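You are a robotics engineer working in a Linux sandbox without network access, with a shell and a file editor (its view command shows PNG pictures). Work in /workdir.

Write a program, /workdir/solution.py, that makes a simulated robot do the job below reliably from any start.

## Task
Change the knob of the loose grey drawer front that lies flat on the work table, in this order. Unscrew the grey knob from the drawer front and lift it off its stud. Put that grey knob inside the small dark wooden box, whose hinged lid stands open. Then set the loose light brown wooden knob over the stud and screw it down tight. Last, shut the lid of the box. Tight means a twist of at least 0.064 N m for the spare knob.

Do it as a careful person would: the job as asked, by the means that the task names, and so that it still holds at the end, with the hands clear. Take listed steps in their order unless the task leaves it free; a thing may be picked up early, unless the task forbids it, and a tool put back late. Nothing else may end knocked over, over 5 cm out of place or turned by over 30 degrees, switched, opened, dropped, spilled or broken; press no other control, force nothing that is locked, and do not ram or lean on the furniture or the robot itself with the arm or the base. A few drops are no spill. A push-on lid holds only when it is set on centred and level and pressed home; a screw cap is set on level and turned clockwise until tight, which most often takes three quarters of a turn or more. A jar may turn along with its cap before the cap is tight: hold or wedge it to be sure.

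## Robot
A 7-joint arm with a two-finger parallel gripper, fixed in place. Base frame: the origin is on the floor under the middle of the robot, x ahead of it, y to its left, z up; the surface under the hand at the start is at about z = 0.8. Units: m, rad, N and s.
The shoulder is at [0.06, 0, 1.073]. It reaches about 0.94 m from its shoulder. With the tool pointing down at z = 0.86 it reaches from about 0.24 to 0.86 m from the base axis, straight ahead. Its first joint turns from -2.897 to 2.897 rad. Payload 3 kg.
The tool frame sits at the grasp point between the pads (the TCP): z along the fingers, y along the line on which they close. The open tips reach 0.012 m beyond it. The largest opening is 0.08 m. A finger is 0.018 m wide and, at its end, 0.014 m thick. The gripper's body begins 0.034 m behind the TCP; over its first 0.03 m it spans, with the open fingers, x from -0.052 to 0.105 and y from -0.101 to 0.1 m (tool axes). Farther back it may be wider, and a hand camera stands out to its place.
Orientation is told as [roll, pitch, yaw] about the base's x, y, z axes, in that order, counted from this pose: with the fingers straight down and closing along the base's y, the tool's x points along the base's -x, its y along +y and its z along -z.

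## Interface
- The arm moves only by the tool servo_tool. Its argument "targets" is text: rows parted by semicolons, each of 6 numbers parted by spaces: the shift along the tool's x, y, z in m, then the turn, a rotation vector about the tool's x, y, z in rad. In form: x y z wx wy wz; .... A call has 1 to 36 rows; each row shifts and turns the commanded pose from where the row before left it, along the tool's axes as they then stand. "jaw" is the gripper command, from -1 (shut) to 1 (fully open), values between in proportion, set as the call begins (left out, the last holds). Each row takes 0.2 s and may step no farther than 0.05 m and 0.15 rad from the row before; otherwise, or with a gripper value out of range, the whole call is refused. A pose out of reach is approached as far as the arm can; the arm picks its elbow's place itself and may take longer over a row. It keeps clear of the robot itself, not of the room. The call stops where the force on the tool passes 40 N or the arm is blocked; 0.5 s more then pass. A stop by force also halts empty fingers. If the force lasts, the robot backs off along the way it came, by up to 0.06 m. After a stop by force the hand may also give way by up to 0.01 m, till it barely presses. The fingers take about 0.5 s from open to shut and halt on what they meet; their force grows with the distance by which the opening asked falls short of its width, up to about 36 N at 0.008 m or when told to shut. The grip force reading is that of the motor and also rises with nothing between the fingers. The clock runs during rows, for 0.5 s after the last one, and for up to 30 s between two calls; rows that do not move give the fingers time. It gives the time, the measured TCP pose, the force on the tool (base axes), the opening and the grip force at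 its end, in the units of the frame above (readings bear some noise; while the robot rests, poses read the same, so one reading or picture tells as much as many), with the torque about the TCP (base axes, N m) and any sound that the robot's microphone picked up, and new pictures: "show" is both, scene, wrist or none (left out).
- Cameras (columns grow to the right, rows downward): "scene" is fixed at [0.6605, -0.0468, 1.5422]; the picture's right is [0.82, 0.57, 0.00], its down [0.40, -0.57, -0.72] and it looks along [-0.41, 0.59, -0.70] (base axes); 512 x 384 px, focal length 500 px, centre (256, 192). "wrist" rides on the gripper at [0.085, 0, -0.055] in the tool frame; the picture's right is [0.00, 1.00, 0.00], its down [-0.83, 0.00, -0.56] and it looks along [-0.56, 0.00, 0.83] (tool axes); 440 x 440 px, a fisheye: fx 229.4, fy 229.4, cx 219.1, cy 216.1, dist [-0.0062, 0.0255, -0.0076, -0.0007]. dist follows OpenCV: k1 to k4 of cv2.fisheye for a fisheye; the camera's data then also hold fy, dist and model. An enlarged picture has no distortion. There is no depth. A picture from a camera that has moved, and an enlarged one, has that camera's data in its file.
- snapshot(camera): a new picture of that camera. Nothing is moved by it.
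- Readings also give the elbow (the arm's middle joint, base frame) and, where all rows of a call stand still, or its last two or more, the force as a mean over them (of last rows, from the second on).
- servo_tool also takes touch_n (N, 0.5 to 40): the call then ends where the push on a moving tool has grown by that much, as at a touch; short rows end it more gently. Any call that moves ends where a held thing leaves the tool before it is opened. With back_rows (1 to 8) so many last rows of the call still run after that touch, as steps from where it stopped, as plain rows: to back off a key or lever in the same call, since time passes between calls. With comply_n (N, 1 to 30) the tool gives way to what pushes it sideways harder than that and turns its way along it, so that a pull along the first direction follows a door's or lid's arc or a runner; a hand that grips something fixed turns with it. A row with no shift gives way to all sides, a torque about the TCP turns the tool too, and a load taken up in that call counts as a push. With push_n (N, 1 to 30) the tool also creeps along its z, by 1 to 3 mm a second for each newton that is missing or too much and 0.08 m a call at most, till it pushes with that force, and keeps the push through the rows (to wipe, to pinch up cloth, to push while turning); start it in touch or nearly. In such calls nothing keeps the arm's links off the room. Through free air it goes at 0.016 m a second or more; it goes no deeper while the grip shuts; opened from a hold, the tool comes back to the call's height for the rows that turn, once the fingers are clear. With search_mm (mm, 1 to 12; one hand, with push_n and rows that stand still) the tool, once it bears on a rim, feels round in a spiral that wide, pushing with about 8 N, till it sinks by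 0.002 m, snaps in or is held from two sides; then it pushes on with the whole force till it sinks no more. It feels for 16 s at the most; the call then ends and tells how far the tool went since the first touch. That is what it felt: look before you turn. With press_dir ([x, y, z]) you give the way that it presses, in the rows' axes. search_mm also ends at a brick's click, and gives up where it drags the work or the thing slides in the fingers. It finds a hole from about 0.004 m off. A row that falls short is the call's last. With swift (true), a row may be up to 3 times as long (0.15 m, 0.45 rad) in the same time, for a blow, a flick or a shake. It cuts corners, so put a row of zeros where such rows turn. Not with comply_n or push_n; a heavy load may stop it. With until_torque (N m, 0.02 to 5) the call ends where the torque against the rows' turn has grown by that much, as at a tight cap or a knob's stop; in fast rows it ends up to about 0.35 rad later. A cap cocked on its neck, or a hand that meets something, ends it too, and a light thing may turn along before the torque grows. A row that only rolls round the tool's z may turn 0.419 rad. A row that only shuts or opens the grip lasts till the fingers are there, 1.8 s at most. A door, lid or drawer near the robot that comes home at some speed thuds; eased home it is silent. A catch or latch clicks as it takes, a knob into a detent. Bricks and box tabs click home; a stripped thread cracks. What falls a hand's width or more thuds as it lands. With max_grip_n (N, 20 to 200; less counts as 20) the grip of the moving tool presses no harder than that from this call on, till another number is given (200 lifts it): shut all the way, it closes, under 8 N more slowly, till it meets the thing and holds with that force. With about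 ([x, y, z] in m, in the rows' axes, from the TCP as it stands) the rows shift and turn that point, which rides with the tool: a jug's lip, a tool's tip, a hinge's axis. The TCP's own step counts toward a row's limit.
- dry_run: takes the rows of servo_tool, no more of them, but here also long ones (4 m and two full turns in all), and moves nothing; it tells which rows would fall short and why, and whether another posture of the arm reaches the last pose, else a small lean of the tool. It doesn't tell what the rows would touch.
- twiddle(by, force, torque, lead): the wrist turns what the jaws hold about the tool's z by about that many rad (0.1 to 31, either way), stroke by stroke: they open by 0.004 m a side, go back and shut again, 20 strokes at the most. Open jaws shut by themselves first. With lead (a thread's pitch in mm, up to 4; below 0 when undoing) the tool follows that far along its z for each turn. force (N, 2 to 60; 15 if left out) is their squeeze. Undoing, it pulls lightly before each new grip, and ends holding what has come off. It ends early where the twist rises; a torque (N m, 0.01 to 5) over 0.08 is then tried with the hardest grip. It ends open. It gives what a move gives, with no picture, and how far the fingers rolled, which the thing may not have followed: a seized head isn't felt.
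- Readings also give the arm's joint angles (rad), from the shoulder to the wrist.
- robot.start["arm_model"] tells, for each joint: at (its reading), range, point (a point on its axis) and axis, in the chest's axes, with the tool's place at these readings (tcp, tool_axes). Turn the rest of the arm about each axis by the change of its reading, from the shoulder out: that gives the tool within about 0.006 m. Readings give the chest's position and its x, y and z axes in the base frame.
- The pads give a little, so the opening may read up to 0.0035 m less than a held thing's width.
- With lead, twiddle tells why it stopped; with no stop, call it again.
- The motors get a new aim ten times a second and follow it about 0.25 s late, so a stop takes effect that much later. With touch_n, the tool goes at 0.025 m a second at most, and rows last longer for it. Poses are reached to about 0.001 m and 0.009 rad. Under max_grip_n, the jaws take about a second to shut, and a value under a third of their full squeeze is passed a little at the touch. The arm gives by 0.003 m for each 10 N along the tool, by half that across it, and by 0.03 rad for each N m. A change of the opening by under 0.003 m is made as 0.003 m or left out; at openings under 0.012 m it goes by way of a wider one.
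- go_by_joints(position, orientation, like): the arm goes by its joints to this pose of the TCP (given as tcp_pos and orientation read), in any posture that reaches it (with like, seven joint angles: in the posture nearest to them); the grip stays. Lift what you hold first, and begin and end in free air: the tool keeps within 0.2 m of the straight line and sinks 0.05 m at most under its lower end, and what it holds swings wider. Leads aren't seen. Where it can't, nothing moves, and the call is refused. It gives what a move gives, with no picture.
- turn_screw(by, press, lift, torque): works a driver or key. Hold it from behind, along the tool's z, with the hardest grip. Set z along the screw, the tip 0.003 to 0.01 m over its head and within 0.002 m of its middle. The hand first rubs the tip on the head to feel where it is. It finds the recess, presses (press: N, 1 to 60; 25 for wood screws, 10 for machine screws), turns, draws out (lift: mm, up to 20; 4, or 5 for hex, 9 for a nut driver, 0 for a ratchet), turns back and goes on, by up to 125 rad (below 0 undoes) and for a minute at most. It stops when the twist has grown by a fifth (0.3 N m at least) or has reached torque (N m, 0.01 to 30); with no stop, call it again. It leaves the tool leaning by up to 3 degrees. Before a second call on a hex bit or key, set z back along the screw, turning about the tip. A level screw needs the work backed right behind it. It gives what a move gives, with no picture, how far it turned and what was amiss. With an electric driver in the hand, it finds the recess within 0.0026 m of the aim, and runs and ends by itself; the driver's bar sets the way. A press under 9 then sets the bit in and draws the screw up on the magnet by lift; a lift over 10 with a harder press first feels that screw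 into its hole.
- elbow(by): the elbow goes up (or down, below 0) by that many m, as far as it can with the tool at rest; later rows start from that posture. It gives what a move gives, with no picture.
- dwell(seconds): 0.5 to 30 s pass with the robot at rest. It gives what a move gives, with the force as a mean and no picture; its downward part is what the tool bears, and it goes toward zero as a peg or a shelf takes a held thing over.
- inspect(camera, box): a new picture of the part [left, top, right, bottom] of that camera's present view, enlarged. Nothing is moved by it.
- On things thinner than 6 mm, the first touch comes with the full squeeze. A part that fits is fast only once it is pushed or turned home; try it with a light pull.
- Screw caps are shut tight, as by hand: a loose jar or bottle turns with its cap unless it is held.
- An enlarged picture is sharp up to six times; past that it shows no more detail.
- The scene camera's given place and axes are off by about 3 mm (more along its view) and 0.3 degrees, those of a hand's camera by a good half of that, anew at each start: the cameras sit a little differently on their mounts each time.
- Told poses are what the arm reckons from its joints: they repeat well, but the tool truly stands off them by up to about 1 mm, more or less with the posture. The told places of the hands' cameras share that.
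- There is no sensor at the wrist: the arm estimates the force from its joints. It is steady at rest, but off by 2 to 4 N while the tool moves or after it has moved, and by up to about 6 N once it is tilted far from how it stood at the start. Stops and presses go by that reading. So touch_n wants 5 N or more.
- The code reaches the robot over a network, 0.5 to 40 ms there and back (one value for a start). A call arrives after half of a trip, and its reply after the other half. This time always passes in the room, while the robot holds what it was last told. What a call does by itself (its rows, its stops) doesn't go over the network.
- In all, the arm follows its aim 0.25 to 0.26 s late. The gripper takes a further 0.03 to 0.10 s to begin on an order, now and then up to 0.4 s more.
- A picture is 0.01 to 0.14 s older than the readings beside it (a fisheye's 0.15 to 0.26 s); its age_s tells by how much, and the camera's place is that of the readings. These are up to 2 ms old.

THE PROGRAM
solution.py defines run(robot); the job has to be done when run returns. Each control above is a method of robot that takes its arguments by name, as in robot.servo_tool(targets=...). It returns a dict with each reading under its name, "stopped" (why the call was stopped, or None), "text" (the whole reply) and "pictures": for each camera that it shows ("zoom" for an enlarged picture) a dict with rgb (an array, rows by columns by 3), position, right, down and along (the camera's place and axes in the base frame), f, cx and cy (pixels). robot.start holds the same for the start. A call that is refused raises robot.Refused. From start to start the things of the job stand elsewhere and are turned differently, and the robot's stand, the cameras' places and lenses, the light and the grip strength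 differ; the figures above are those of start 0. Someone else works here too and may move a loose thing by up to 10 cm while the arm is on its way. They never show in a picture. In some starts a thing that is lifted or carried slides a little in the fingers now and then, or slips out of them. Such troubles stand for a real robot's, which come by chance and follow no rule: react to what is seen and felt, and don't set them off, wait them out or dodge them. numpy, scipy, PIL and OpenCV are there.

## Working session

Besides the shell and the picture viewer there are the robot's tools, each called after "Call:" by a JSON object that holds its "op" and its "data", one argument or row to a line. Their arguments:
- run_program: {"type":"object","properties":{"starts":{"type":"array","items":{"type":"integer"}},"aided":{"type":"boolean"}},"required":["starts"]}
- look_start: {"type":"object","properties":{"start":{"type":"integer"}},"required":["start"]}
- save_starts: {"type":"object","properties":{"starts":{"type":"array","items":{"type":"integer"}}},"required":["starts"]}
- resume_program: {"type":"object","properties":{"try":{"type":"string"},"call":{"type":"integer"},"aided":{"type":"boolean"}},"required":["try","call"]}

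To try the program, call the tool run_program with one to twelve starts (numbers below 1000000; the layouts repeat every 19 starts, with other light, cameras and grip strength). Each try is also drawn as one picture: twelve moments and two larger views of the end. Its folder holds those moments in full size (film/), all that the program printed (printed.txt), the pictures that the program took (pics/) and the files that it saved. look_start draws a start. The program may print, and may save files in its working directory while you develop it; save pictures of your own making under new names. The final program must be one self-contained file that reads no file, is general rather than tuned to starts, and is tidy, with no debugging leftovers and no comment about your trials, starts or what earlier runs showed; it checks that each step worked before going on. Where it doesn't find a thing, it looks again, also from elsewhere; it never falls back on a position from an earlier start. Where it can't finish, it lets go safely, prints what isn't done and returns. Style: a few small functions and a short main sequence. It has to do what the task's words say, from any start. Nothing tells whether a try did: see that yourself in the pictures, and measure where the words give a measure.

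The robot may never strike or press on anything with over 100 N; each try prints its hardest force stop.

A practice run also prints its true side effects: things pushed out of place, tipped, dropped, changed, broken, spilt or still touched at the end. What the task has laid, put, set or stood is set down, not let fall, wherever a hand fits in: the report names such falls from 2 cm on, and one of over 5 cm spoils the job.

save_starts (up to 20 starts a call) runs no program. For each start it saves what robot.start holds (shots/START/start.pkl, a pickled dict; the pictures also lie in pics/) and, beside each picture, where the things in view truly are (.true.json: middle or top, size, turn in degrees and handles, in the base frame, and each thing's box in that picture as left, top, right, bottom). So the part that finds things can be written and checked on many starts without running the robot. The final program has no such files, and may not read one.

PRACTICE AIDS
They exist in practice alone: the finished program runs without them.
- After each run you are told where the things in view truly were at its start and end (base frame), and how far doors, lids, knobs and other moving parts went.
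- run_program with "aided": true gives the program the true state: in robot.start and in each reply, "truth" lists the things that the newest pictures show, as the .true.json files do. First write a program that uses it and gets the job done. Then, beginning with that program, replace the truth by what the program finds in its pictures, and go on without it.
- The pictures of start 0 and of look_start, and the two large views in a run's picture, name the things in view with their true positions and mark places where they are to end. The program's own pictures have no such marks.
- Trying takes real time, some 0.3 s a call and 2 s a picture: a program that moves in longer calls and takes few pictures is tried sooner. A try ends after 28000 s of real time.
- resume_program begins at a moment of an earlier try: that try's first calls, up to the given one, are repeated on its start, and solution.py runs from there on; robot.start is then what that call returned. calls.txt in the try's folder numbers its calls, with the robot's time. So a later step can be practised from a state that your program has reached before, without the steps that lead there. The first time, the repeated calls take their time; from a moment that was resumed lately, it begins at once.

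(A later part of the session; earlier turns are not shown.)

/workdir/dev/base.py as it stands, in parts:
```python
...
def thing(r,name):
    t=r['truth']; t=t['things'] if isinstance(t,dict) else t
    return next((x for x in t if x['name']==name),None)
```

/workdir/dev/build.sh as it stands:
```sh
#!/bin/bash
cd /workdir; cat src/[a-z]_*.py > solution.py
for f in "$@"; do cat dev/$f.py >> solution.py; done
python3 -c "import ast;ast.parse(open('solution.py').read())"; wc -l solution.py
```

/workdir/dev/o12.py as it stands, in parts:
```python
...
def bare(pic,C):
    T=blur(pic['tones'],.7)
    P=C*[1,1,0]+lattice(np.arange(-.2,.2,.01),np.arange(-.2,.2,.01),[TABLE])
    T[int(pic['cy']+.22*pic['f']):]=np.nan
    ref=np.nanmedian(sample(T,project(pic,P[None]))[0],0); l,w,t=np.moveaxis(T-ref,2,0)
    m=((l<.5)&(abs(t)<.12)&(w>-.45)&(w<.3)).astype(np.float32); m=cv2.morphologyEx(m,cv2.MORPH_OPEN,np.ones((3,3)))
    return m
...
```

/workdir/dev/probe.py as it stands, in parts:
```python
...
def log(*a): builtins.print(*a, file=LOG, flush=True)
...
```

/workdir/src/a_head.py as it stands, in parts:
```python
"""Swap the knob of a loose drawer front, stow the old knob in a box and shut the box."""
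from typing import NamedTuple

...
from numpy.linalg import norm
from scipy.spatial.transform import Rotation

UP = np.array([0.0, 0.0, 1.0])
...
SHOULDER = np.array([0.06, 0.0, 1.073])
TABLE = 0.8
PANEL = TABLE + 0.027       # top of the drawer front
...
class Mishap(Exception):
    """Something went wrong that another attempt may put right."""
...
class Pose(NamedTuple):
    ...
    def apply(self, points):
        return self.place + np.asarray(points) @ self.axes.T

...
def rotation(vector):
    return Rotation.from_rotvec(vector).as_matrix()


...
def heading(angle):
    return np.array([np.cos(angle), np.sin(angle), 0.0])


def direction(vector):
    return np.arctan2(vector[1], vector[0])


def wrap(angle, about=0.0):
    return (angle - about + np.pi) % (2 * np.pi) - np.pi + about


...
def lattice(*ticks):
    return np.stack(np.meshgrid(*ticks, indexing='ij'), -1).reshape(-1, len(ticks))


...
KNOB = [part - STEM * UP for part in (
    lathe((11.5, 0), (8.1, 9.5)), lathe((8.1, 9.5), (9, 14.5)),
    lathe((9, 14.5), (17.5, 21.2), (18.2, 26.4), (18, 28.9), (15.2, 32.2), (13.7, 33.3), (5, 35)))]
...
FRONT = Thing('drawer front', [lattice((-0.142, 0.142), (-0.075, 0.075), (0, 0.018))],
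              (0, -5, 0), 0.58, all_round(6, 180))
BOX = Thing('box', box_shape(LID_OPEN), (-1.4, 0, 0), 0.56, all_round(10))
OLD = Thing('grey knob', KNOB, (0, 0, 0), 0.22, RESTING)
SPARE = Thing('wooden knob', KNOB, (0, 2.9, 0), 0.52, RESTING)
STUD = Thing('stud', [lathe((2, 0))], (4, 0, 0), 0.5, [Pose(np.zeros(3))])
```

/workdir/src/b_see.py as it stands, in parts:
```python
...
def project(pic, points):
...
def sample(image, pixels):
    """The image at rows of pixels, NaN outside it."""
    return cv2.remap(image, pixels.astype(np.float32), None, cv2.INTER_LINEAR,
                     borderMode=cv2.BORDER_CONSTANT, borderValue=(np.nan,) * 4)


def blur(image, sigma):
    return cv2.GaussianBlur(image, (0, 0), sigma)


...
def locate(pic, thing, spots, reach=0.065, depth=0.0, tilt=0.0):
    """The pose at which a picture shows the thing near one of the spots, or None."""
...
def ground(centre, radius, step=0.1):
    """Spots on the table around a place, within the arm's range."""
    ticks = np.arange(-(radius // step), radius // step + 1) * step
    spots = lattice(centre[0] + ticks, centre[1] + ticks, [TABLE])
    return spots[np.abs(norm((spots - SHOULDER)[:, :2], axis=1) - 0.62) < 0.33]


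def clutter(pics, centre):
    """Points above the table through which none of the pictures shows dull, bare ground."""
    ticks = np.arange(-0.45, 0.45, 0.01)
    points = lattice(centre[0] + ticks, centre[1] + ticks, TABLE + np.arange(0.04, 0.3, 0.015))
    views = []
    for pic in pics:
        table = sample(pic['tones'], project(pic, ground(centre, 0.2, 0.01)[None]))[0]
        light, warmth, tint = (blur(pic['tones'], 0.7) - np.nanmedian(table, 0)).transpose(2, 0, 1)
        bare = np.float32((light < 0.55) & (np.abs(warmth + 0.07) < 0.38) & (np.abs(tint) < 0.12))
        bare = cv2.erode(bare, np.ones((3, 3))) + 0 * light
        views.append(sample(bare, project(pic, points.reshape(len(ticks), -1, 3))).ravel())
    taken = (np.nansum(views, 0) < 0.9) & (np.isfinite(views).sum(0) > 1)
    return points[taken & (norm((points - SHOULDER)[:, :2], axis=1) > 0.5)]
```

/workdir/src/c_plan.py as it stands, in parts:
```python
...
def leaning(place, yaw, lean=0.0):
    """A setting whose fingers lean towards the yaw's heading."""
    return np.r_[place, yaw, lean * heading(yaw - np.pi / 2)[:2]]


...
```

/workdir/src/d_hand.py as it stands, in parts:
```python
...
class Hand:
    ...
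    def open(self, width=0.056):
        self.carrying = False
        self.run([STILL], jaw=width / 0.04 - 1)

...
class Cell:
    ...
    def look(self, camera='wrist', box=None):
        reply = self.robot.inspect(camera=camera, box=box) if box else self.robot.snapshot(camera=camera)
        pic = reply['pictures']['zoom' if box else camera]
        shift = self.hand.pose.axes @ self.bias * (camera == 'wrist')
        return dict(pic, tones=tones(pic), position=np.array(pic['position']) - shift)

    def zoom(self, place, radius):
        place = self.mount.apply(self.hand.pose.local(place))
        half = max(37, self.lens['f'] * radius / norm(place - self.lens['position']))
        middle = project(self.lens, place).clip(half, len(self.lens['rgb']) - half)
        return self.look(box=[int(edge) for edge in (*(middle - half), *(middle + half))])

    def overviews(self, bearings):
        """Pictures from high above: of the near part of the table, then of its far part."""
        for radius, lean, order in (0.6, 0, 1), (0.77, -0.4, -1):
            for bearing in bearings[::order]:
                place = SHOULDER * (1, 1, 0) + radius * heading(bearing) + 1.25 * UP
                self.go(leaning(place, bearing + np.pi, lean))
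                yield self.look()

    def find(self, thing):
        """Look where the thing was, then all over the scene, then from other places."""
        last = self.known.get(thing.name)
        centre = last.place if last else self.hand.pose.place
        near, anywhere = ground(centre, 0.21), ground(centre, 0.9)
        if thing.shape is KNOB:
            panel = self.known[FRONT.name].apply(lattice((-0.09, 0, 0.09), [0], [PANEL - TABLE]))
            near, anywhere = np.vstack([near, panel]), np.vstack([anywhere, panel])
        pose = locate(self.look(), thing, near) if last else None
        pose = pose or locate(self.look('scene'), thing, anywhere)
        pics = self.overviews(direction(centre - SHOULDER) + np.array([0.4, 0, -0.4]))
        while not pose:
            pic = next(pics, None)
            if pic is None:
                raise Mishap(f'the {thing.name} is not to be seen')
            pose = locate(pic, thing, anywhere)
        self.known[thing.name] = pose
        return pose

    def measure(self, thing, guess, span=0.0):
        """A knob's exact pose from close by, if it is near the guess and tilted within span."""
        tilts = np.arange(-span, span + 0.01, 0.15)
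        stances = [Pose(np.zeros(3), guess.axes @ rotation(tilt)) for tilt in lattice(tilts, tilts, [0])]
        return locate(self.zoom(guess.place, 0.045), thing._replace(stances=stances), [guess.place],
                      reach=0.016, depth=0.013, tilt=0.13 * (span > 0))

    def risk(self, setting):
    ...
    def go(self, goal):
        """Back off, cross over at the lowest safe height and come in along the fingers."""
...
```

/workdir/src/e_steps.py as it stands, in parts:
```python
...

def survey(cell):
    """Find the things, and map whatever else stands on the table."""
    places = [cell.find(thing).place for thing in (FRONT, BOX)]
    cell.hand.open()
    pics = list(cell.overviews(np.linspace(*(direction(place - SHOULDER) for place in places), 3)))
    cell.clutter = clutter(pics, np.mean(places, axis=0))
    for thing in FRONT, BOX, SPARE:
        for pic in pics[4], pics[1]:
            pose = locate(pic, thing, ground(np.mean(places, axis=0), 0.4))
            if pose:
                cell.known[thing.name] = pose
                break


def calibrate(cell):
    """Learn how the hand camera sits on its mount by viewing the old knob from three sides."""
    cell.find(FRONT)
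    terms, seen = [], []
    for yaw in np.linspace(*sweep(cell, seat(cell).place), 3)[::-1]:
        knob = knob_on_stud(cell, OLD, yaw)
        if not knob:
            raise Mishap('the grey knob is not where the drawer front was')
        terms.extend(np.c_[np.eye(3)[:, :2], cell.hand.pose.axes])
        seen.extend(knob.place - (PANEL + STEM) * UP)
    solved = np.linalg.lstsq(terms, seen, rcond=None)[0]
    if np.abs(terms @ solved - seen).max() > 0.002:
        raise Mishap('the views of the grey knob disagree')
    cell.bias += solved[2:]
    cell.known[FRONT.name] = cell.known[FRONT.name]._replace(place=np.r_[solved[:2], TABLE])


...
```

View /workdir/pics/m.png

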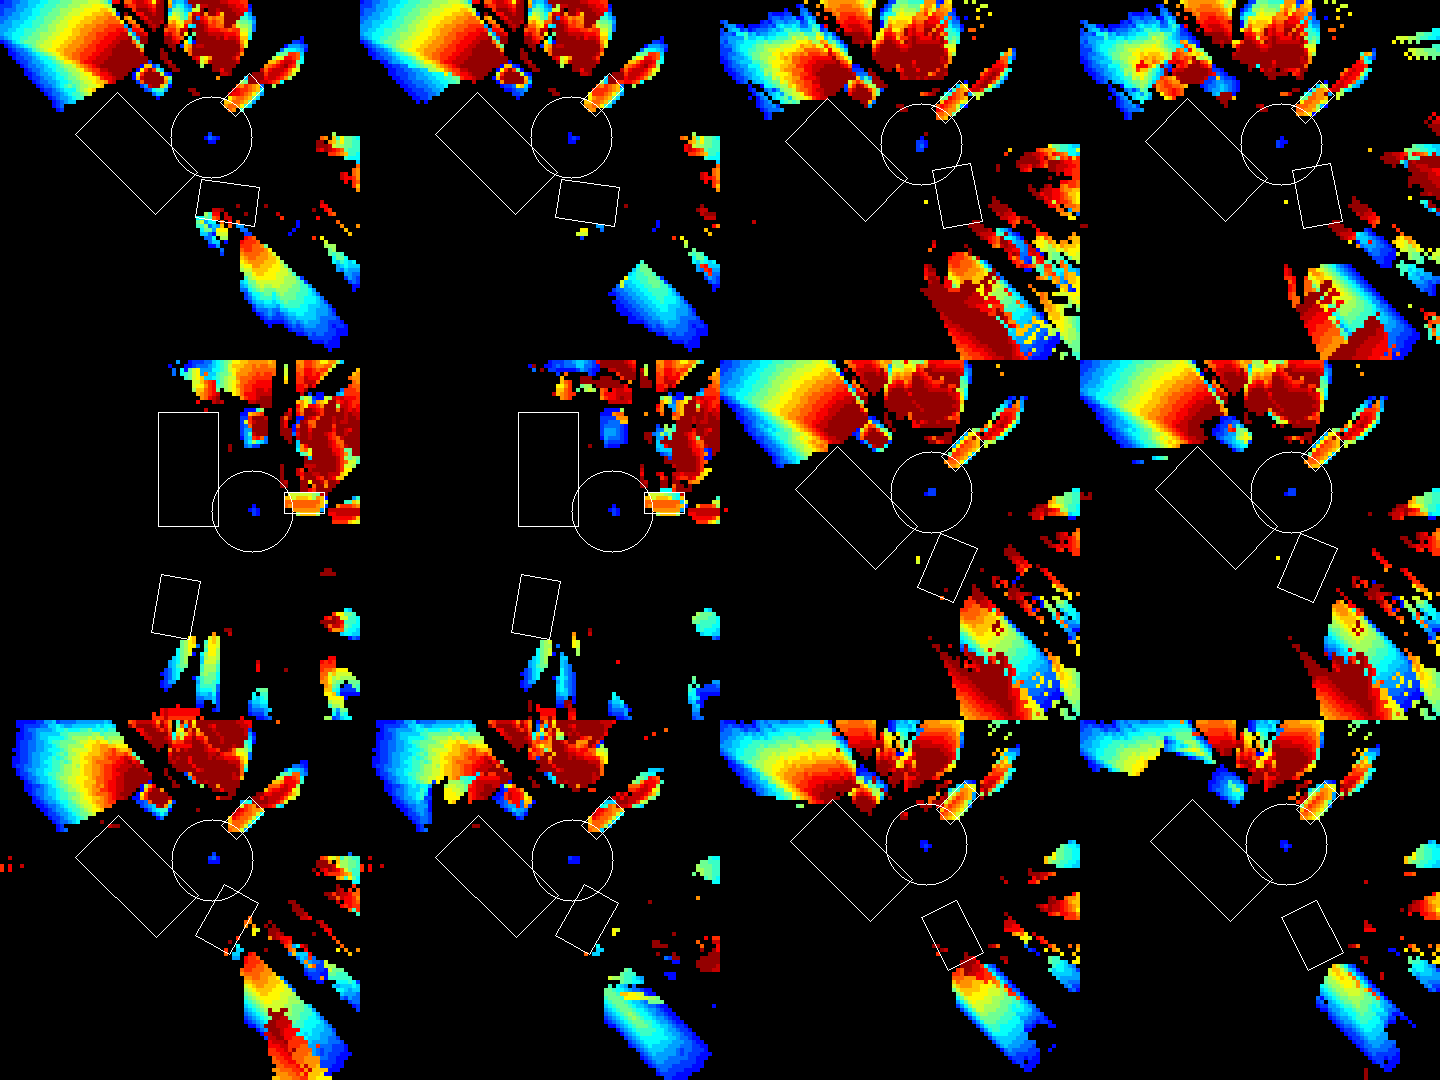

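```bash
cd /workdir/src; python3 - <<'E'
s=open('b_see.py').read()
i=s.index('def clutter(')
s=s[:i]+'''def bare(pic, centre):
    """1 where a picture shows dull ground like the table's, 0 on what is bright or colourful."""
    table = sample(pic['tones'], project(pic, ground(centre, 0.3, 0.01)[None]))[0]
    light, warmth, tint = (blur(pic['tones'], 0.7) - np.nanmedian(table, 0)).transpose(2, 0, 1)
    mask = np.float32((light < 0.6) & (np.abs(warmth + 0.07) < 0.38) & (np.abs(tint) < 0.17))
    mask = cv2.erode(cv2.dilate(mask, np.ones((3, 3))), np.ones((5, 5)))
    return np.where(np.isnan(light), light, mask)


def clutter(pics, centre):
    """Points above the table through which none of the pictures shows bare ground."""
    ticks = np.arange(-0.45, 0.45, 0.01)
    points = lattice(centre[0] + ticks, centre[1] + ticks, TABLE + np.arange(0.04, 0.3, 0.015))
    points = points.reshape(len(ticks), -1, 3)
    views = [sample(bare(pic, centre), project(pic, points)) for pic in pics]
    taken = (np.nansum(views, 0) < 0.9) & (np.isfinite(views).sum(0) > 1)
    taken &= norm((points - SHOULDER)[..., :2], axis=2) > 0.5
    lumps = ndimage.label(taken.reshape(len(ticks), len(ticks), -1))[0].reshape(taken.shape)
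    return points[taken & (np.bincount(lumps.ravel())[lumps] > 60)]


'''
open('b_see.py','w').write(s)
s=open('a_head.py').read()
s=s.replace('from scipy.spatial','from scipy import ndimage\nfrom scipy.spatial').replace('(0, -5, 0), 0.58','(0, -5, 0), 0.63').replace('(-1.4, 0, 0), 0.56','(-1.4, 0, 0), 0.58').replace('(0, 2.9, 0), 0.52','(0, 2.9, 0), 0.66')
open('a_head.py','w').write(s)
s=open('d_hand.py').read()
i=s.index('    def overviews'); j=s.index('    def measure')
s=s[:i]+'''    def overviews(self, bearings):
        """Pictures from high above: of the near part of the table, then of its far part."""
        for radius, lean, order in (0.62, 0, 1), (0.77, -0.4, -1):
            for bearing in bearings[::order]:
                place = SHOULDER * (1, 1, 0) + radius * heading(bearing) + 1.25 * UP
                self.go(leaning(place, bearing + np.pi, lean))
                yield self.look()

    def views(self, centre):
        """Pictures in which to seek a thing, each with how far from the centre to seek it."""
        yield self.look(), 0.21
        yield self.look('scene'), 0.9
        for pic in self.overviews(direction(centre - SHOULDER) + np.array([0, -0.4, 0.4])):
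            yield pic, 0.6

    def find(self, thing, views=()):
        """Look where the thing was, then all over the scene, then from other places."""
        centre = self.known.get(thing.name, self.hand.pose).place
        for pic, radius in chain(views, self.views(centre)):
            spots = ground(centre, radius)
            if thing.shape is KNOB:
                panel = lattice((-0.09, 0, 0.09), [0], [PANEL - TABLE])
                spots = np.vstack([spots, self.known[FRONT.name].apply(panel)])
            pose = locate(pic, thing, spots)
            if pose:
                self.known[thing.name] = pose
                return pose
        raise Mishap(f'the {thing.name} is not to be seen')

'''+s[j:]
s=s.replace('''        stances = [Pose(np.zeros(3), guess.axes @ rotation(tilt)) for tilt in lattice(tilts, tilts, [0])]
        return locate(self.zoom(guess.place, 0.045), thing._replace(stances=stances), [guess.place],
                      reach=0.016, depth=0.013, tilt=0.13 * (span > 0))
''','''        thing = thing._replace(least=min(thing.least, 0.55), stances=[
            Pose(np.zeros(3), guess.axes @ rotation(tilt)) for tilt in lattice(tilts, tilts, [0])])
        return locate(self.zoom(guess.place, 0.045), thing, [guess.place],
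                      reach=0.016, depth=0.013, tilt=0.13 * (span > 0))
''')
open('d_hand.py','w').write(s)
s=open('a_head.py').read().replace('from typing','from itertools import chain\nfrom typing'); open('a_head.py','w').write(s)
s=open('e_steps.py').read()
i=s.index('def survey('); j=s.index('def calibrate(')
s=s[:i]+'''def survey(cell):
    """Find the things, and map whatever else stands on the table."""
    scene = cell.look('scene')
    front, box = (cell.find(thing, [(scene, 0.9)]).place for thing in (FRONT, BOX))
    first = direction(front - SHOULDER)
    apart = wrap(direction(box - SHOULDER) - first)
    cell.hand.open()
    pics = list(cell.overviews(first + apart * np.array([-0.4, 0.2, 0.8, 1.4])))
    cell.clutter = clutter([scene, *pics], (front + box) / 2)
    cell.find(FRONT, [(pics[1], 0.21)])
    cell.find(BOX, [(pics[2], 0.21)])
    cell.known[SPARE.name] = cell.known[FRONT.name]
    cell.find(SPARE, [(pics[1], 0.5), (pics[5], 0.5)])


'''+s[j:]
s=s.replace('''    cell.find(FRONT)
    terms, seen''','''    terms, seen''')
open('e_steps.py','w').write(s)
E
../dev/build.sh probe
```

```text
925 solution.py
```

Call:
{"op": "run_program", "data": {
  "starts": [0,6],
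  "aided": true
}}

```text
start 0: the program ran to its end; ended at 875 s after 562 calls; force stops 0; side effects: none; picture: runs/015_start0/film.png
truly, at the start (base frame, m): spare drawer front middle [0.251, 0.583, 0.82], turned 135.0 degrees; wooden knob middle [0.251, 0.583, 0.845], turned 135.0 degrees; keepsake box middle [0.518, 0.392, 0.837], turned 55.0 degrees; keepsake box lid middle [0.464, 0.43, 0.925], turned to 100.0 degrees (shut 0.0, open 100.0); linen spray bottle trigger middle [0.495, 0.707, 0.98], turned to -0.0 degrees (shut 0.0, open 20.0)
truly, at the end (base frame, m): spare drawer front middle [0.251, 0.58, 0.82], turned 80.0 degrees; wooden knob middle [0.528, 0.377, 0.825], turned 170.0 degrees; keepsake box middle [0.517, 0.389, 0.837], turned 55.0 degrees; keepsake box lid middle [0.518, 0.389, 0.882], turned to -0.0 degrees (shut 0.0, open 100.0); linen spray bottle trigger middle [0.495, 0.707, 0.98], turned to -0.0 degrees (shut 0.0, open 20.0); wood chip middle [0.611, 0.364, 0.802], turned 150.0 degrees; wood chip middle [0.518, 0.232, 0.802], turned 62.0 degrees; spare knob middle [0.251, 0.58, 0.845], turned 44.0 degrees; sanding block middle [0.693, 0.353, 0.815], turned 140.0 degrees; paint brush middle [0.661, 0.562, 0.808], turned 133.0 degrees; linen spray bottle middle [0.516, 0.728, 0.912], turned 45.0 degrees; surface cleaner bottle trigger middle [0.589, 0.773, 1.025], turned to -0.0 degrees (shut 0.0, open 20.0); pine offcut middle [0.661, 0.166, 0.809], turned 135.0 degrees; rinsing jar middle [0.711, 0.689, 0.867], turned 45.0 degrees; surface cleaner bottle middle [0.615, 0.799, 0.935], turned 45.0 degrees; paint jar middle [0.806, 0.594, 0.851], turned -45.0 degrees
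truly, parts that move: keepsake box lid turns from 0 (shut) to 100 (open) degrees: 100 at the start, 0 to 100 on the way, -0 at the end; linen spray bottle trigger turns from 0 (shut) to 20 (open) degrees: -0 at the start, -0 to -0 on the way, -0 at the end; desk fan vanes turns from 0 (shut) to 180 (open) degrees: 0 at the start, 0 to 0 on the way, 0 at the end; surface cleaner bottle trigger turns from 0 (shut) to 20 (open) degrees: -0 at the start, -0 to -0 on the way, -0 at the end; sander switch slides from 0 (shut) to 14 (open) mm: 0 at the start, 0 to 0 on the way, 0 at the end; desk fan speed dial turns from 0 (shut) to 120 (open) degrees: 0 at the start, 0 to 0 on the way, 0 at the end
tighten: stopped in row 1: the held thing left the tool; the commanded pose is now the measured one

start 6: the program ran to its end; ended at 691 s after 363 calls; force stops 0; side effects: knob tipped; spare front is still touched; picture: runs/015_start6/film.png
truly, at the start (base frame, m): spare drawer front middle [0.251, 0.654, 0.82], turned 135.0 degrees; wooden knob middle [0.251, 0.654, 0.845], turned 135.0 degrees; keepsake box middle [0.528, 0.564, 0.837], turned 101.0 degrees; keepsake box lid middle [0.463, 0.552, 0.925], turned to 100.0 degrees (shut 0.0, open 100.0)
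truly, at the end (base frame, m): spare drawer front middle [0.251, 0.652, 0.82], turned 134.0 degrees; wooden knob middle [0.456, 0.492, 0.817], turned 170.0 degrees; keepsake box middle [0.528, 0.564, 0.837], turned 101.0 degrees; keepsake box lid middle [0.463, 0.552, 0.925], turned to 100.0 degrees (shut 0.0, open 100.0); spare knob middle [0.338, 0.646, 0.837], turned 107.0 degrees; cleaning sponge middle [0.29, 0.841, 0.816]; linen spray bottle middle [0.516, 0.799, 0.912], turned 45.0 degrees; linen spray bottle trigger middle [0.495, 0.777, 0.98], turned to -0.0 degrees (shut 0.0, open 20.0); desk fan speed dial middle [0.385, 0.944, 0.847], turned to 0.0 degrees (shut 0.0, open 120.0); paint brush middle [0.661, 0.633, 0.808], turned 133.0 degrees; surface cleaner bottle middle [0.615, 0.87, 0.935], turned 45.0 degrees; surface cleaner bottle trigger middle [0.589, 0.844, 1.025], turned to -0.0 degrees (shut 0.0, open 20.0); desk fan middle [0.435, 0.993, 0.999], turned -45.0 degrees; rinsing jar middle [0.711, 0.76, 0.867], turned 45.0 degrees; wood chip middle [0.518, 0.303, 0.802], turned 62.0 degrees; desk fan vanes middle [0.406, 0.964, 1.065], turned to 0.0 degrees (shut 0.0, open 180.0)
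truly, parts that move: keepsake box lid turns from 0 (shut) to 100 (open) degrees: 100 at the start, 100 to 100 on the way, 100 at the end; linen spray bottle trigger turns from 0 (shut) to 20 (open) degrees: -0 at the start, -0 to -0 on the way, -0 at the end; desk fan vanes turns from 0 (shut) to 180 (open) degrees: 0 at the start, 0 to 0 on the way, 0 at the end; surface cleaner bottle trigger turns from 0 (shut) to 20 (open) degrees: -0 at the start, -0 to -0 on the way, -0 at the end; desk fan speed dial turns from 0 (shut) to 120 (open) degrees: 0 at the start, 0 to 0 on the way, 0 at the end
stow: stopped in row 21: the held thing left the tool; the commanded pose is now the measured one
stow: stopped in row 6: the held thing left the tool; the commanded pose is now the measured one
stow: the hand met something
stow: the hand met something
stow: the hand met something
stow: the hand met something
stow: the hand met something
stow: the hand met something
Not done: stow, start_thread, tighten, shut_lid
```

```bash
cd /workdir; cat > dev/lg.sh <<'E'
#!/bin/bash
# non-routine lines of a log
grep -v "^ *[0-9]* t[0-9]* n" /workdir/runs/$1/log.txt | grep -v " pic p" | cut -c1-${2:-170}
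E
chmod +x dev/lg.sh; dev/lg.sh 015_start0; grep -n "left the tool" -B14 -A8 runs/015_start0/log.txt | cut -c1-190 | head -40
```

```text
===== survey bias [0. 0. 0.]
   locate drawer front OK 0.65/0.38 at [247.32 584.79 800.  ] yaw 135.3 tilt 0.0 err [-3.68  1.79  0.  ] true yaw 135.0 tilt 0 4.6s
   locate box OK 0.82/0.62 at [514.83 394.02 800.  ] yaw -35.0 tilt 0.0 err [-3.17  2.02  0.  ] true yaw 55.0 tilt 0 5.6s
   plan 38 risk 0.00 top 1.250 [ 0.17  0.48  1.17  0.    0.   -0.  ] [ 0.12  0.62  1.25  4.62 -0.    0.  ] 0.0s
   plan 7 risk 0.00 top 1.250 [ 0.12  0.62  1.25  4.62  0.   -0.  ] [ 0.31  0.57  1.25  4.29 -0.    0.  ] 0.0s
   plan 7 risk 0.00 top 1.250 [ 0.31  0.57  1.25  4.29  0.   -0.  ] [ 0.48  0.45  1.25  3.96 -0.    0.  ] 0.0s
   plan 7 risk 0.00 top 1.250 [0.48 0.45 1.25 3.97 0.   0.  ] [ 0.61  0.29  1.25  3.64 -0.    0.  ] 0.0s
   plan 6 risk 0.00 top 1.250 [ 0.61  0.3   1.25  3.64 -0.   -0.  ] [ 0.74  0.37  1.25  3.64  0.19 -0.35] 0.0s
   plan 9 risk 0.00 top 1.251 [ 0.74  0.37  1.25  3.64  0.19 -0.35] [ 0.58  0.56  1.25  3.96  0.29 -0.27] 0.0s
   plan 9 risk 0.00 top 1.250 [ 0.58  0.57  1.25  3.97  0.29 -0.27] [ 0.37  0.7   1.25  4.29  0.37 -0.16] 0.0s
   plan 9 risk 0.00 top 1.250 [ 0.37  0.7   1.25  4.29  0.37 -0.16] [ 0.13  0.77  1.25  4.62  0.4  -0.04] 0.0s
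   locate drawer front OK 0.79/0.48 at [250.14 579.5  800.  ] yaw 135.0 tilt 0.0 err [-0.86 -3.5   0.  ] true yaw 135.0 tilt 0 1.7s
   locate box OK 0.72/0.43 at [516.91 389.11 800.  ] yaw -35.4 tilt 0.0 err [-1.09 -2.89  0.  ] true yaw 55.0 tilt 0 2.1s
   locate wooden knob OK 0.80/0.69 at [437.78 618.81 826.  ] yaw 10.1 tilt 0.0 err [-1.22 -3.19  0.5 ] true yaw 45.0 tilt 0 3.7s
===== calibrate bias [0. 0. 0.]
   plan 25 risk 0.00 top 0.853 [ 0.25  0.58  0.85  0.    0.   -0.  ] [ 0.25  0.58  0.85  4.2  -0.    0.  ] 0.1s
   plan 13 risk 0.00 top 1.250 [ 0.13  0.77  1.25  4.62  0.4  -0.04] [ 0.25  0.58  0.9   4.2  -0.    0.  ] 0.0s
   locate grey knob OK 0.28/0.00 at [250.72 578.32 854.69] yaw 0.0 tilt 0.0 err [-0.28 -4.68  1.19] true yaw 135.0 tilt 0 0.0s
   plan 18 risk 0.00 top 0.903 [ 0.25  0.58  0.9   4.21 -0.    0.  ] [0.25 0.58 0.9  2.1  0.   0.  ] 0.0s
   locate grey knob OK 0.23/0.00 at [245.77 588.41 853.67] yaw 0.0 tilt 0.0 err [-5.23  5.41  0.17] true yaw 135.0 tilt 0 0.0s
   plan 18 risk 0.00 top 0.904 [ 0.25  0.58  0.9   2.1   0.   -0.  ] [ 0.25  0.58  0.9   0.    0.   -0.  ] 0.0s
   locate grey knob OK 0.32/0.00 at [253.38 584.05 854.73] yaw 0.0 tilt 0.0 err [2.38 1.05 1.23] true yaw 135.0 tilt 0 0.0s
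===== unscrew bias [-4.65  1.61 -1.36]
   plan 25 risk 0.00 top 0.853 [ 0.25  0.58  0.85  0.01  0.   -0.  ] [ 0.25  0.58  0.85  4.21 -0.    0.  ] 0.0s
   plan 2 risk 0.00 top 0.903 [0.25 0.58 0.9  0.01 0.01 0.  ] [ 0.25  0.58  0.9   0.01  0.   -0.  ] 0.0s
   locate grey knob OK 0.32/0.00 at [248.95 582.44 853.26] yaw 0.0 tilt 0.0 err [-2.05 -0.56 -0.24] true yaw 135.0 tilt 0 0.0s
   MOVED wooden knob [0.251, 0.583, 0.845] 135.0 -> [0.25, 0.583, 0.893] -93.0 0 None
   locate stud OK 0.96/0.00 at [249.43 582.26 839.  ] yaw 0.0 tilt 0.0 err [0.43 0.26 0.  ] true yaw 134.0 tilt 0 0.1s
===== stow bias [-4.65  1.61 -1.36]
   plan 15 risk 0.00 top 1.050 [ 0.25  0.58  0.9   4.21 -0.    0.  ] [0.46 0.43 1.05 2.52 0.   0.  ] 0.0s
   MOVED wooden knob [0.25, 0.583, 0.893] -93.0 -> [0.459, 0.431, 1.045] 170.0 0 None
   MOVED wood chip [0.611, 0.364, 0.802] 150.0 -> [0.518, 0.232, 0.802] 62.0 0 None
   locate box OK 0.82/0.30 at [518.65 387.7  800.  ] yaw -35.9 tilt 0.0 err [ 0.65 -4.3   0.  ] true yaw 55.0 tilt 0 1.4s
   plan 4 risk 0.00 top 1.051 [ 0.53  0.38  1.05  2.51 -0.   -0.  ] [0.46 0.43 1.05 2.51 0.   0.  ] 0.0s
   MOVED wooden knob [0.459, 0.431, 1.045] 170.0 -> [0.529, 0.38, 0.825] 170.0 0 None
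   MOVED wood chip [0.518, 0.232, 0.802] 62.0 -> [0.611, 0.364, 0.802] 150.0 0 None
   MOVED wood chip [0.611, 0.364, 0.802] 150.0 -> [0.518, 0.232, 0.802] 62.0 0 None
   locate box OK 0.81/0.34 at [518.65 388.51 800.  ] yaw -35.5 tilt 0.0 err [ 0.65 -3.49  0.  ] true yaw 55.0 tilt 0 1.4s
   MOVED wood chip [0.518, 0.232, 0.802] 62.0 -> [0.611, 0.364, 0.802] 150.0 0 None
   MOVED wood chip [0.611, 0.364, 0.802] 150.0 -> [0.518, 0.232, 0.802] 62.0 0 None
   locate grey knob OK 0.77/0.00 at [528.94 378.13 834.  ] yaw -0.0 tilt 0.0 err [-0.06 -1.87  0.5 ] true yaw 170.0 tilt 0 0.2s
===== start_thread bias [-4.65  1.61 -1.36]
   MOVED wood chip [0.518, 0.232, 0.802] 62.0 -> [0.611, 0.364, 0.802] 150.0 0 None
   MOVED wood chip [0.611, 0.364, 0.802] 150.0 -> [0.518, 0.232, 0.802] 62.0 0 None
   locate wooden knob NONE 0.59/0.55 at [347.99 491.26 818.  ] yaw -8.9 tilt 68.2 err [ -98.8  -129.51   -2.16] true yaw 45.0 tilt 0 2.0s
   MOVED wood chip [0.518, 0.232, 0.802] 62.0 -> [0.611, 0.364, 0.802] 150.0 0 None
   MOVED wood chip [0.611, 0.364, 0.802] 150.0 -> [0.518, 0.232, 0.802] 62.0 0 None
   locate wooden knob NONE 0.44/0.43 at [401.8  577.53 818.  ] yaw 13.8 tilt 68.2 err [-44.86 -46.36  -2.16] true yaw 45.0 tilt 0 5.0s
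   plan 15 risk 0.00 top 1.250 [ 0.46  0.43  1.05  2.52 -0.   -0.  ] [ 0.38  0.53  1.25  4.16 -0.    0.  ] 0.0s
   locate wooden knob OK 0.79/0.46 at [438.18 623.78 826.  ] yaw -9.1 tilt 0.0 err [-0.82  1.78  0.5 ] true yaw 45.0 tilt 0 3.8s
   plan 2 risk 0.00 top 0.887 [0.44 0.62 0.83 1.58 0.   0.  ] [0.44 0.62 0.89 1.58 0.   0.  ] 0.0s
   plan 36 risk 0.00 top 1.250 [ 0.38  0.53  1.25  4.16 -0.    0.  ] [0.44 0.62 0.89 1.58 0.   0.  ] 0.1s
   MOVED wood chip [0.518, 0.232, 0.802] 62.0 -> [0.611, 0.364, 0.802] 150.0 0 None
   locate wooden knob OK 0.91/0.00 at [437.89 620.09 824.42] yaw -7.3 tilt 0.3 err [-1.12 -1.87 -1.08] true yaw 45.0 tilt 0 0.1s
   MOVED spare knob [0.439, 0.622, 0.817] 45.0 -> [0.438, 0.623, 0.878] 44.0 0 None
   locate wooden knob OK 0.83/0.00 at [437.35 620.25 885.75] yaw -9.7 tilt 1.3 err [-0.67 -2.95 -0.75] true yaw 44.0 tilt 0 0.2s
   plan 19 risk 0.00 top 0.865 [0.25 0.58 0.86 3.11 0.   0.02] [ 0.25  0.58  0.86  1.11  0.02 -0.01] 0.0s
   plan 25 risk 0.00 top 0.895 [0.44 0.62 0.89 1.58 0.   0.  ] [0.25 0.58 0.89 3.11 0.   0.02] 0.1s
   MOVED spare knob [0.438, 0.623, 0.878] 44.0 -> [0.247, 0.584, 0.887] 132.0 1 None
   locate stud OK 0.93/0.00 at [249.69 580.67 839.  ] yaw 0.0 tilt 0.0 err [ 0.69 -1.33  0.  ] true yaw 134.0 tilt 0 0.1s
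   locate wooden knob OK 0.89/0.00 at [245.64 582.21 892.42] yaw 71.6 tilt 0.3 err [-1.39 -1.81 -3.08] true yaw 132.0 tilt 1 0.2s
===== tighten bias [-4.65  1.61 -1.36]
   plan 25 risk 0.00 top 0.853 [ 0.25  0.58  0.85  0.01  0.   -0.  ] [ 0.25  0.58  0.85  4.21 -0.    0.  ] 0.0s
   plan 26 risk 0.00 top 0.903 [ 0.25  0.58  0.9   1.11  0.02 -0.01] [ 0.25  0.58  0.9   4.21 -0.    0.  ] 0.0s
   MOVED spare knob [0.247, 0.584, 0.887] 132.0 -> [0.249, 0.579, 0.857] 16.0 0 None
   locate wooden knob OK 0.99/0.00 at [249.09 578.61 863.55] yaw 0.0 tilt 0.0 err [ 0.09 -0.39 -1.95] true yaw 16.0 tilt 0 0.0s
## tighten: stopped in row 1: the held thing left the tool; the commanded pose is now the measured one
   locate box NONE 0.29/0.26 at [482.56 423.39 800.  ] yaw 7.7 tilt 0.0 err [-35.44  31.39   0.  ] true yaw 55.0 tilt 0 0.7s
   locate box OK 0.84/0.61 at [514.69 393.47 800.  ] yaw -35.0 tilt 0.0 err [-3.31  1.47  0.  ] true yaw 55.0 tilt 0 5.1s
   locate drawer front OK 0.65/0.28 at [250.1  581.19 800.  ] yaw 83.6 tilt 0.0 err [-0.9   0.19  0.  ] true yaw 84.0 tilt 0 1.4s
   plan 25 risk 0.00 top 0.853 [ 0.25  0.58  0.85  0.    0.   -0.  ] [ 0.25  0.58  0.85  4.2  -0.    0.  ] 0.1s
   plan 4 risk 0.00 top 0.979 [0.25 0.58 0.98 4.2  0.01 0.01] [ 0.25  0.58  0.9   4.2  -0.    0.  ] 0.0s
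   locate wooden knob OK 0.94/0.00 at [251.46 579.97 851.77] yaw 0.0 tilt 0.0 err [ 0.46 -1.03 -1.73] true yaw 63.0 tilt 0 0.0s
   plan 5 risk 0.00 top 0.903 [0.25 0.58 0.85 3.61 0.01 0.  ] [ 0.25  0.58  0.9   3.61 -0.    0.  ] 0.0s
   locate wooden knob OK 0.96/0.00 at [251.69 579.02 851.94] yaw 0.0 tilt 0.0 err [ 0.69 -0.98 -1.56] true yaw 44.0 tilt 0 0.0s
===== shut_lid bias [-4.65  1.61 -1.36]
   plan 10 risk 0.00 top 1.050 [ 0.25  0.58  0.9   3.61 -0.   -0.  ] [0.46 0.43 1.05 2.53 0.   0.  ] 0.0s
   MOVED wood chip [0.611, 0.364, 0.802] 150.0 -> [0.518, 0.232, 0.802] 62.0 0 None
   locate box OK 0.81/0.33 at [518.57 388.36 800.  ] yaw -35.5 tilt 0.0 err [ 0.57 -3.64  0.  ] true yaw 55.0 tilt 0 1.4s
   MOVED wood chip [0.518, 0.232, 0.802] 62.0 -> [0.611, 0.364, 0.802] 150.0 0 None
   MOVED wood chip [0.611, 0.364, 0.802] 150.0 -> [0.518, 0.232, 0.802] 62.0 0 None
   locate grey knob OK 0.80/0.00 at [528.94 378.08 834.  ] yaw -0.1 tilt 0.0 err [-0.06 -1.92  0.5 ] true yaw 170.0 tilt 0 0.2s
   plan 12 risk 3.97 top 1.050 [ 0.57  0.35  0.89  2.52 -0.   -0.  ] [0.46 0.43 1.05 2.52 0.   0.  ] 0.4s
   MOVED keepsake box lid [0.464, 0.43, 0.925] None -> [0.518, 0.389, 0.882] None None -0.0
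   MOVED wood chip [0.518, 0.232, 0.802] 62.0 -> [0.611, 0.364, 0.802] 150.0 0 None
   MOVED wood chip [0.611, 0.364, 0.802] 150.0 -> [0.518, 0.232, 0.802] 62.0 0 None
580-514 t799 n1 {'jaw': 0.3999999999999999} [0.252, 0.5787, 0.8652] [-0.003, -0.003, -2.957] F [0.24, -0.09, 0.36] M T 0.06 w 0.0564 q7 -2.066  
581-515 t800 n2  [0.2521, 0.5787, 0.8676] [-0.003, -0.003, -2.957] F [0.4, 0.0, 0.3]  T -0.05 w 0.0564 q7 -2.066  
582-516 t801 n3  [0.2527, 0.5791, 0.8672] [0.0, 0.0, -2.07] F [0.1, -0.1, 0.3]  T 0.05 w 0.0564 q7 -2.883  
583-517 t803 n1 {'jaw': -1, 'max_grip_n': 20} [0.2519, 0.5789, 0.867] [-0.005, 0.002, -2.072] F [0.48, -0.48, 0.16] M T 0.03 w 0.0344 q7 -2.887  
584-518 t804 n2  [0.2519, 0.5789, 0.867] [-0.005, 0.004, -2.073] F [-0.1, -2.3, 4.6]  T -0.01 w 0.0343 q7 -2.885  
585-519 t805 n11 {'until_torque': 0.2} [0.2516, 0.5793, 0.8657] [-0.005, -0.005, -2.205] F [1.5, -0.7, 0.7]  T 0.17 w 0.0343 q7 -2.754  stopped in row 2: the torque grew by the amount asked;
586-520 t806 n2  [0.2516, 0.579, 0.8658] [-0.005, -0.007, -2.251] F [-0.6, 0.5, -0.3]  T 0.07 w 0.0343 q7 -2.71  
587-521 t807 n2  [0.2525, 0.5794, 0.8664] [-0.005, -0.009, -2.3] F [0.4, -0.5, -0.6]  T 0.1 w 0.0343 q7 -2.669  
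588-522 t808 n2  [0.2525, 0.5795, 0.8661] [-0.005, -0.009, -2.346] F [1.6, -1.4, -0.1]  T 0.03 w 0.0343 q7 -2.627  
589-523 t809 n2  [0.252, 0.5796, 0.8659] [-0.003, -0.002, -2.4] F [0.0, -3.0, 1.6]  T 0.05 w 0.0343 q7 -2.567  
590-524 t810 n2  [0.2522, 0.5795, 0.8663] [-0.005, -0.002, -2.45] F [1.5, 0.4, -0.9]  T 0.07 w 0.0343 q7 -2.524  
591-525 t812 n1 {'jaw': 0.3999999999999999} [0.2523, 0.5796, 0.8672] [-0.005, -0.002, -2.45] F [0.89, -0.03, -1.68] M T 0.03 w 0.0563 q7 -2.536  
592-526 t813 n2  [0.2525, 0.5795, 0.8685] [-0.005, -0.002, -2.45] F [-0.1, 0.7, -1.2]  T 0.0 w 0.0563 q7 -2.536  
593-527 t814 n1  [0.2528, 0.5794, 0.8683] [-0.007, 0.0, -2.07] F [1.0, 0.9, -0.4]  T 0.09 w 0.0563 q7 -2.882  
594:528 t816 n1 {'jaw': -1, 'max_grip_n': 20} [0.2538, 0.5796, 0.8749] [-0.009, 0.002, -2.082] F [1.35, -1.02, 5.26] M T -0.01 w 0.0 q7 -2.875  stopped in row 1: the held thing left the tool
595:## tighten: stopped in row 1: the held thing left the tool; the commanded pose is now the measured one
596-529 t817 n1 {'jaw': 0.3999999999999999} [0.2538, 0.5795, 0.8748] [-0.009, 0.002, -2.082] F [0.02, -1.43, 0.86] M T 0.0 w 0.0562 q7 -2.875  
597-530 t820 n8  [0.2542, 0.5791, 0.9793] [-0.009, 0.002, -2.082] F [0.7, -0.5, 0.4]  T -0.1 w 0.0562 q7 -2.902  
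598-531 pic p26 wrist
599-   locate box NONE 0.29/0.26 at [482.56 423.39 800.  ] yaw 7.7 tilt 0.0 err [-35.44  31.39   0.  ] true yaw 55.0 tilt 0 0.7s
600-532 pic p27 scene
601-   locate box OK 0.84/0.61 at [514.69 393.47 800.  ] yaw -35.0 tilt 0.0 err [-3.31  1.47  0.  ] true yaw 55.0 tilt 0 5.1s
602-533 pic p28 wrist
603-   locate drawer front OK 0.65/0.28 at [250.1  581.19 800.  ] yaw 83.6 tilt 0.0 err [-0.9   0.19  0.  ] true yaw 84.0 tilt 0 1.4s
```

```bash
cd /workdir; awk '/===== stow/{f=1} f' runs/015_start6/log.txt | cut -c1-200 | head -75
```

```text
===== stow bias [-0.08 -1.2  -2.83]
   plan 20 risk 0.00 top 1.050 [ 0.25  0.65  0.9   4.23 -0.    0.  ] [ 0.46  0.55  1.05  3.34 -0.    0.  ] 0.1s
226 t350 n21  [0.457, 0.5538, 1.0483] [-0.005, -0.003, -2.946] F [0.0, 1.6, 1.1]  T -0.05 w 0.0 q7 -2.443 ['heard: thud'] stopped in row 21: the held thing left the tool; the commanded pose is now the
## stow: stopped in row 21: the held thing left the tool; the commanded pose is now the measured one
227 t351 n1 {'jaw': 0.3999999999999999} [0.4568, 0.5539, 1.0483] [-0.005, -0.003, -2.944] F [-0.04, 1.62, 1.04] M T -0.05 w 0.0563 q7 -2.443  
228 t352 n2  [0.4568, 0.5539, 1.0483] [-0.005, -0.003, -2.944] F [-0.02, 1.6, 1.03] M T -0.05 w 0.0563 q7 -2.443  
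   MOVED wooden knob [0.251, 0.652, 0.893] -94.0 -> [0.456, 0.492, 0.817] 170.0 180 None
   MOVED wood chip [0.611, 0.435, 0.802] 150.0 -> [0.518, 0.303, 0.802] 62.0 0 None
229 pic p15 wrist
   locate box OK 0.87/0.39 at [527.37 564.88 800.  ] yaw 11.4 tilt 0.0 err [-0.63  0.88  0.  ] true yaw 101.0 tilt 0 1.3s
   MOVED wood chip [0.518, 0.303, 0.802] 62.0 -> [0.611, 0.435, 0.802] 150.0 0 None
   MOVED wood chip [0.611, 0.435, 0.802] 150.0 -> [0.518, 0.303, 0.802] 62.0 0 None
230 pic p16 wrist
   locate drawer front NONE 0.32/0.30 at [260.31 620.85 800.  ] yaw 100.7 tilt 0.0 err [  9.31 -31.15   0.  ] true yaw 134.0 tilt 0 1.2s
   MOVED wood chip [0.518, 0.303, 0.802] 62.0 -> [0.611, 0.435, 0.802] 150.0 0 None
   MOVED wood chip [0.611, 0.435, 0.802] 150.0 -> [0.518, 0.303, 0.802] 62.0 0 None
231 pic p17 scene
   locate drawer front OK 0.68/0.48 at [250.48 659.49 800.  ] yaw 135.1 tilt 0.0 err [-0.52  7.49  0.  ] true yaw 134.0 tilt 0 4.4s
   plan 2 risk 0.00 top 1.050 [0.46 0.55 1.05 3.34 0.   0.  ] [ 0.46  0.55  1.05  3.34 -0.    0.  ] 0.0s
232 t360 n3  [0.4588, 0.551, 1.0504] [-0.005, -0.003, -2.944] F [0.3, 2.1, 0.3]  T -0.16 w 0.0563 q7 -2.449  
233 t361 n3  [0.4587, 0.551, 1.0494] [0.0, 0.004, -2.945] F [0.8, 1.9, 0.5]  T -0.03 w 0.0563 q7 -2.443  
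   MOVED wood chip [0.518, 0.303, 0.802] 62.0 -> [0.611, 0.435, 0.802] 150.0 0 None
   MOVED wood chip [0.611, 0.435, 0.802] 150.0 -> [0.518, 0.303, 0.802] 62.0 0 None
234 pic p18 wrist
   locate box OK 0.86/0.40 at [526.96 565.63 800.  ] yaw 11.4 tilt 0.0 err [-1.04  1.63  0.  ] true yaw 101.0 tilt 0 1.3s
   MOVED wood chip [0.518, 0.303, 0.802] 62.0 -> [0.611, 0.435, 0.802] 150.0 0 None
   MOVED wood chip [0.611, 0.435, 0.802] 150.0 -> [0.518, 0.303, 0.802] 62.0 0 None
235 pic p19 zoom
   locate grey knob NONE 0.24/0.21 at [540.07 608.88 834.  ] yaw -1.4 tilt 0.0 err [ 84.07 116.88   8.5 ] true yaw 170.0 tilt 180 0.2s
   MOVED wood chip [0.518, 0.303, 0.802] 62.0 -> [0.611, 0.435, 0.802] 150.0 0 None
   MOVED wood chip [0.611, 0.435, 0.802] 150.0 -> [0.518, 0.303, 0.802] 62.0 0 None
236 pic p20 wrist
   locate grey knob OK 0.42/0.17 at [439.13 692.89 826.  ] yaw 10.1 tilt 0.0 err [-16.87 200.89   0.5 ] true yaw 170.0 tilt 180 2.9s
   plan 2 risk 0.22 top 0.873 [ 0.44  0.69  0.83  2.92 -0.15 -0.68] [ 0.4   0.7   0.87  2.92 -0.15 -0.68] 2.4s
   plan 13 risk 0.00 top 1.049 [ 0.46  0.55  1.05  3.34  0.   -0.  ] [ 0.4   0.7   0.87  2.92 -0.15 -0.68] 0.1s
237 t371 n14  [0.4014, 0.6997, 0.8722] [0.003, 0.703, 2.925] F [-0.4, 0.9, 0.0]  T -0.17 w 0.0563 q7 -1.393  
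238 t372 n3  [0.4013, 0.7016, 0.8729] [0.003, 0.703, 2.925] F [-0.4, 1.3, 0.0]  T -0.23 w 0.0563 q7 -1.396  
   MOVED wood chip [0.518, 0.303, 0.802] 62.0 -> [0.611, 0.435, 0.802] 150.0 0 None
239 pic p21 zoom
   locate grey knob OK 0.46/0.00 at [440.14 691.54 823.02] yaw 9.2 tilt 18.7 err [-15.25 196.88  -2.03] true yaw 170.0 tilt 180 0.1s
240 t374 n4  [0.4171, 0.6967, 0.8507] [0.002, 0.695, 2.923] F [-0.4, 2.0, -0.9]  T -0.25 w 0.0563 q7 -1.398  
241 t377 n11 {'touch_n': 7} [0.4403, 0.6916, 0.8244] [0.002, 0.695, 2.918] F [-0.4, 3.0, -0.8]  T -0.3 w 0.0563 q7 -1.401  
242 t378 n1 {'jaw': -1, 'max_grip_n': 30} [0.4409, 0.6911, 0.8236] [0.004, 0.702, 2.916] F [-0.12, 2.96, -1.04] M T -0.34 w 0.035 q7 -1.398  
243 t380 n8  [0.4024, 0.7003, 0.8696] [0.002, 0.695, 2.923] F [-0.3, 3.1, -1.2]  T -0.36 w 0.035 q7 -1.403  
   plan 13 risk 0.00 top 1.050 [ 0.4   0.7   0.87  2.92 -0.15 -0.68] [ 0.46  0.55  1.05  3.34 -0.    0.  ] 0.2s
244 t382 n14  [0.3337, 0.7149, 0.954] [-0.002, 0.695, 2.925] F [0.7, 1.7, -0.7]  T -0.34 w 0.0 q7 -1.393  stopped in row 6: the held thing left the tool; the commanded pose is now the measured one
## stow: stopped in row 6: the held thing left the tool; the commanded pose is now the measured one
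245 t383 n1 {'jaw': 0.3999999999999999} [0.3336, 0.715, 0.9541] [-0.002, 0.695, 2.925] F [0.26, 1.87, -0.54] M T -0.28 w 0.0555 q7 -1.393  
246 t384 n4  [0.3124, 0.7192, 0.9797] [-0.002, 0.695, 2.925] F [1.2, 1.9, -0.4]  T -0.33 w 0.0555 q7 -1.395  
   MOVED spare knob [0.439, 0.693, 0.817] 45.0 -> [0.338, 0.646, 0.837] 107.0 90 None
247 pic p22 wrist
   locate box NONE 0.54/0.53 at [529.25 563.88 800.  ] yaw 11.3 tilt 0.0 err [ 1.25 -0.12  0.  ] true yaw 101.0 tilt 0 1.2s
248 pic p23 scene
   locate box NONE 0.49/0.41 at [ 804.09 -155.57  800.  ] yaw 132.7 tilt 0.0 err [ 276.09 -719.57    0.  ] true yaw 101.0 tilt 0 5.7s
   plan 13 risk 0.00 top 1.250 [ 0.31  0.72  0.98  2.93 -0.15 -0.68] [ 0.45  0.48  1.25  4.02 -0.    0.  ] 0.0s
249 t394 n14  [0.4545, 0.4779, 1.2509] [0.0, -0.002, -2.262] F [0.8, 1.1, 0.8]  T -0.03 w 0.0555 q7 -3.17  
250 t396 n3  [0.455, 0.4789, 1.2494] [0.002, -0.002, -2.262] F [0.7, 0.8, 0.3]  T -0.03 w 0.0555 q7 -3.168  
251 pic p24 wrist
   locate box OK 0.74/0.58 at [527.17 565.7  800.  ] yaw 11.5 tilt 0.0 err [-0.83  1.7   0.  ] true yaw 101.0 tilt 0 4.0s
252 pic p25 wrist
   locate drawer front OK 0.69/0.43 at [249.48 653.37 800.  ] yaw 134.5 tilt 0.0 err [-1.52  1.37  0.  ] true yaw 134.0 tilt 0 1.6s
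   plan 8 risk 0.00 top 1.249 [ 0.46  0.48  1.25  4.02 -0.   -0.  ] [ 0.46  0.55  1.05  3.34 -0.    0.  ] 0.0s
253 t403 n9  [0.4585, 0.5525, 1.0501] [-0.002, -0.003, -2.943] F [0.8, 2.0, -0.2]  T -0.07 w 0.0555 q7 -2.48  
254 t405 n3  [0.4583, 0.552, 1.0497] [-0.002, -0.003, -2.941] F [0.8, 2.4, -0.3]  T 0.03 w 0.0555 q7 -2.482  
   MOVED wood chip [0.611, 0.435, 0.802] 150.0 -> [0.518, 0.303, 0.802] 62.0 0 None
255 pic p26 wrist
   locate box OK 0.84/0.37 at [527.6  566.24 800.  ] yaw 11.8 tilt 0.0 err [-0.4   2.24  0.  ] true yaw 101.0 tilt 0 1.5s
   MOVED wood chip [0.518, 0.303, 0.802] 62.0 -> [0.611, 0.435, 0.802] 150.0 0 None
   MOVED wood chip [0.611, 0.435, 0.802] 150.0 -> [0.518, 0.303, 0.802] 62.0 0 None
256 pic p27 zoom
   locate grey knob NONE 0.23/0.21 at [539.92 609.4  834.  ] yaw 0.2 tilt 0.0 err [ 83.92 117.4    8.5 ] true yaw 170.0 tilt 180 0.2s
   MOVED wood chip [0.518, 0.303, 0.802] 62.0 -> [0.611, 0.435, 0.802] 150.0 0 None
   MOVED wood chip [0.611, 0.435, 0.802] 150.0 -> [0.518, 0.303, 0.802] 62.0 0 None
257 pic p28 wrist
   locate grey knob NONE 0.20/0.19 at [342.31 512.51 818.  ] yaw 36.6 tilt 68.2 err [-120.03   15.8    -2.16] true yaw 170.0 tilt 180 2.4s
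```

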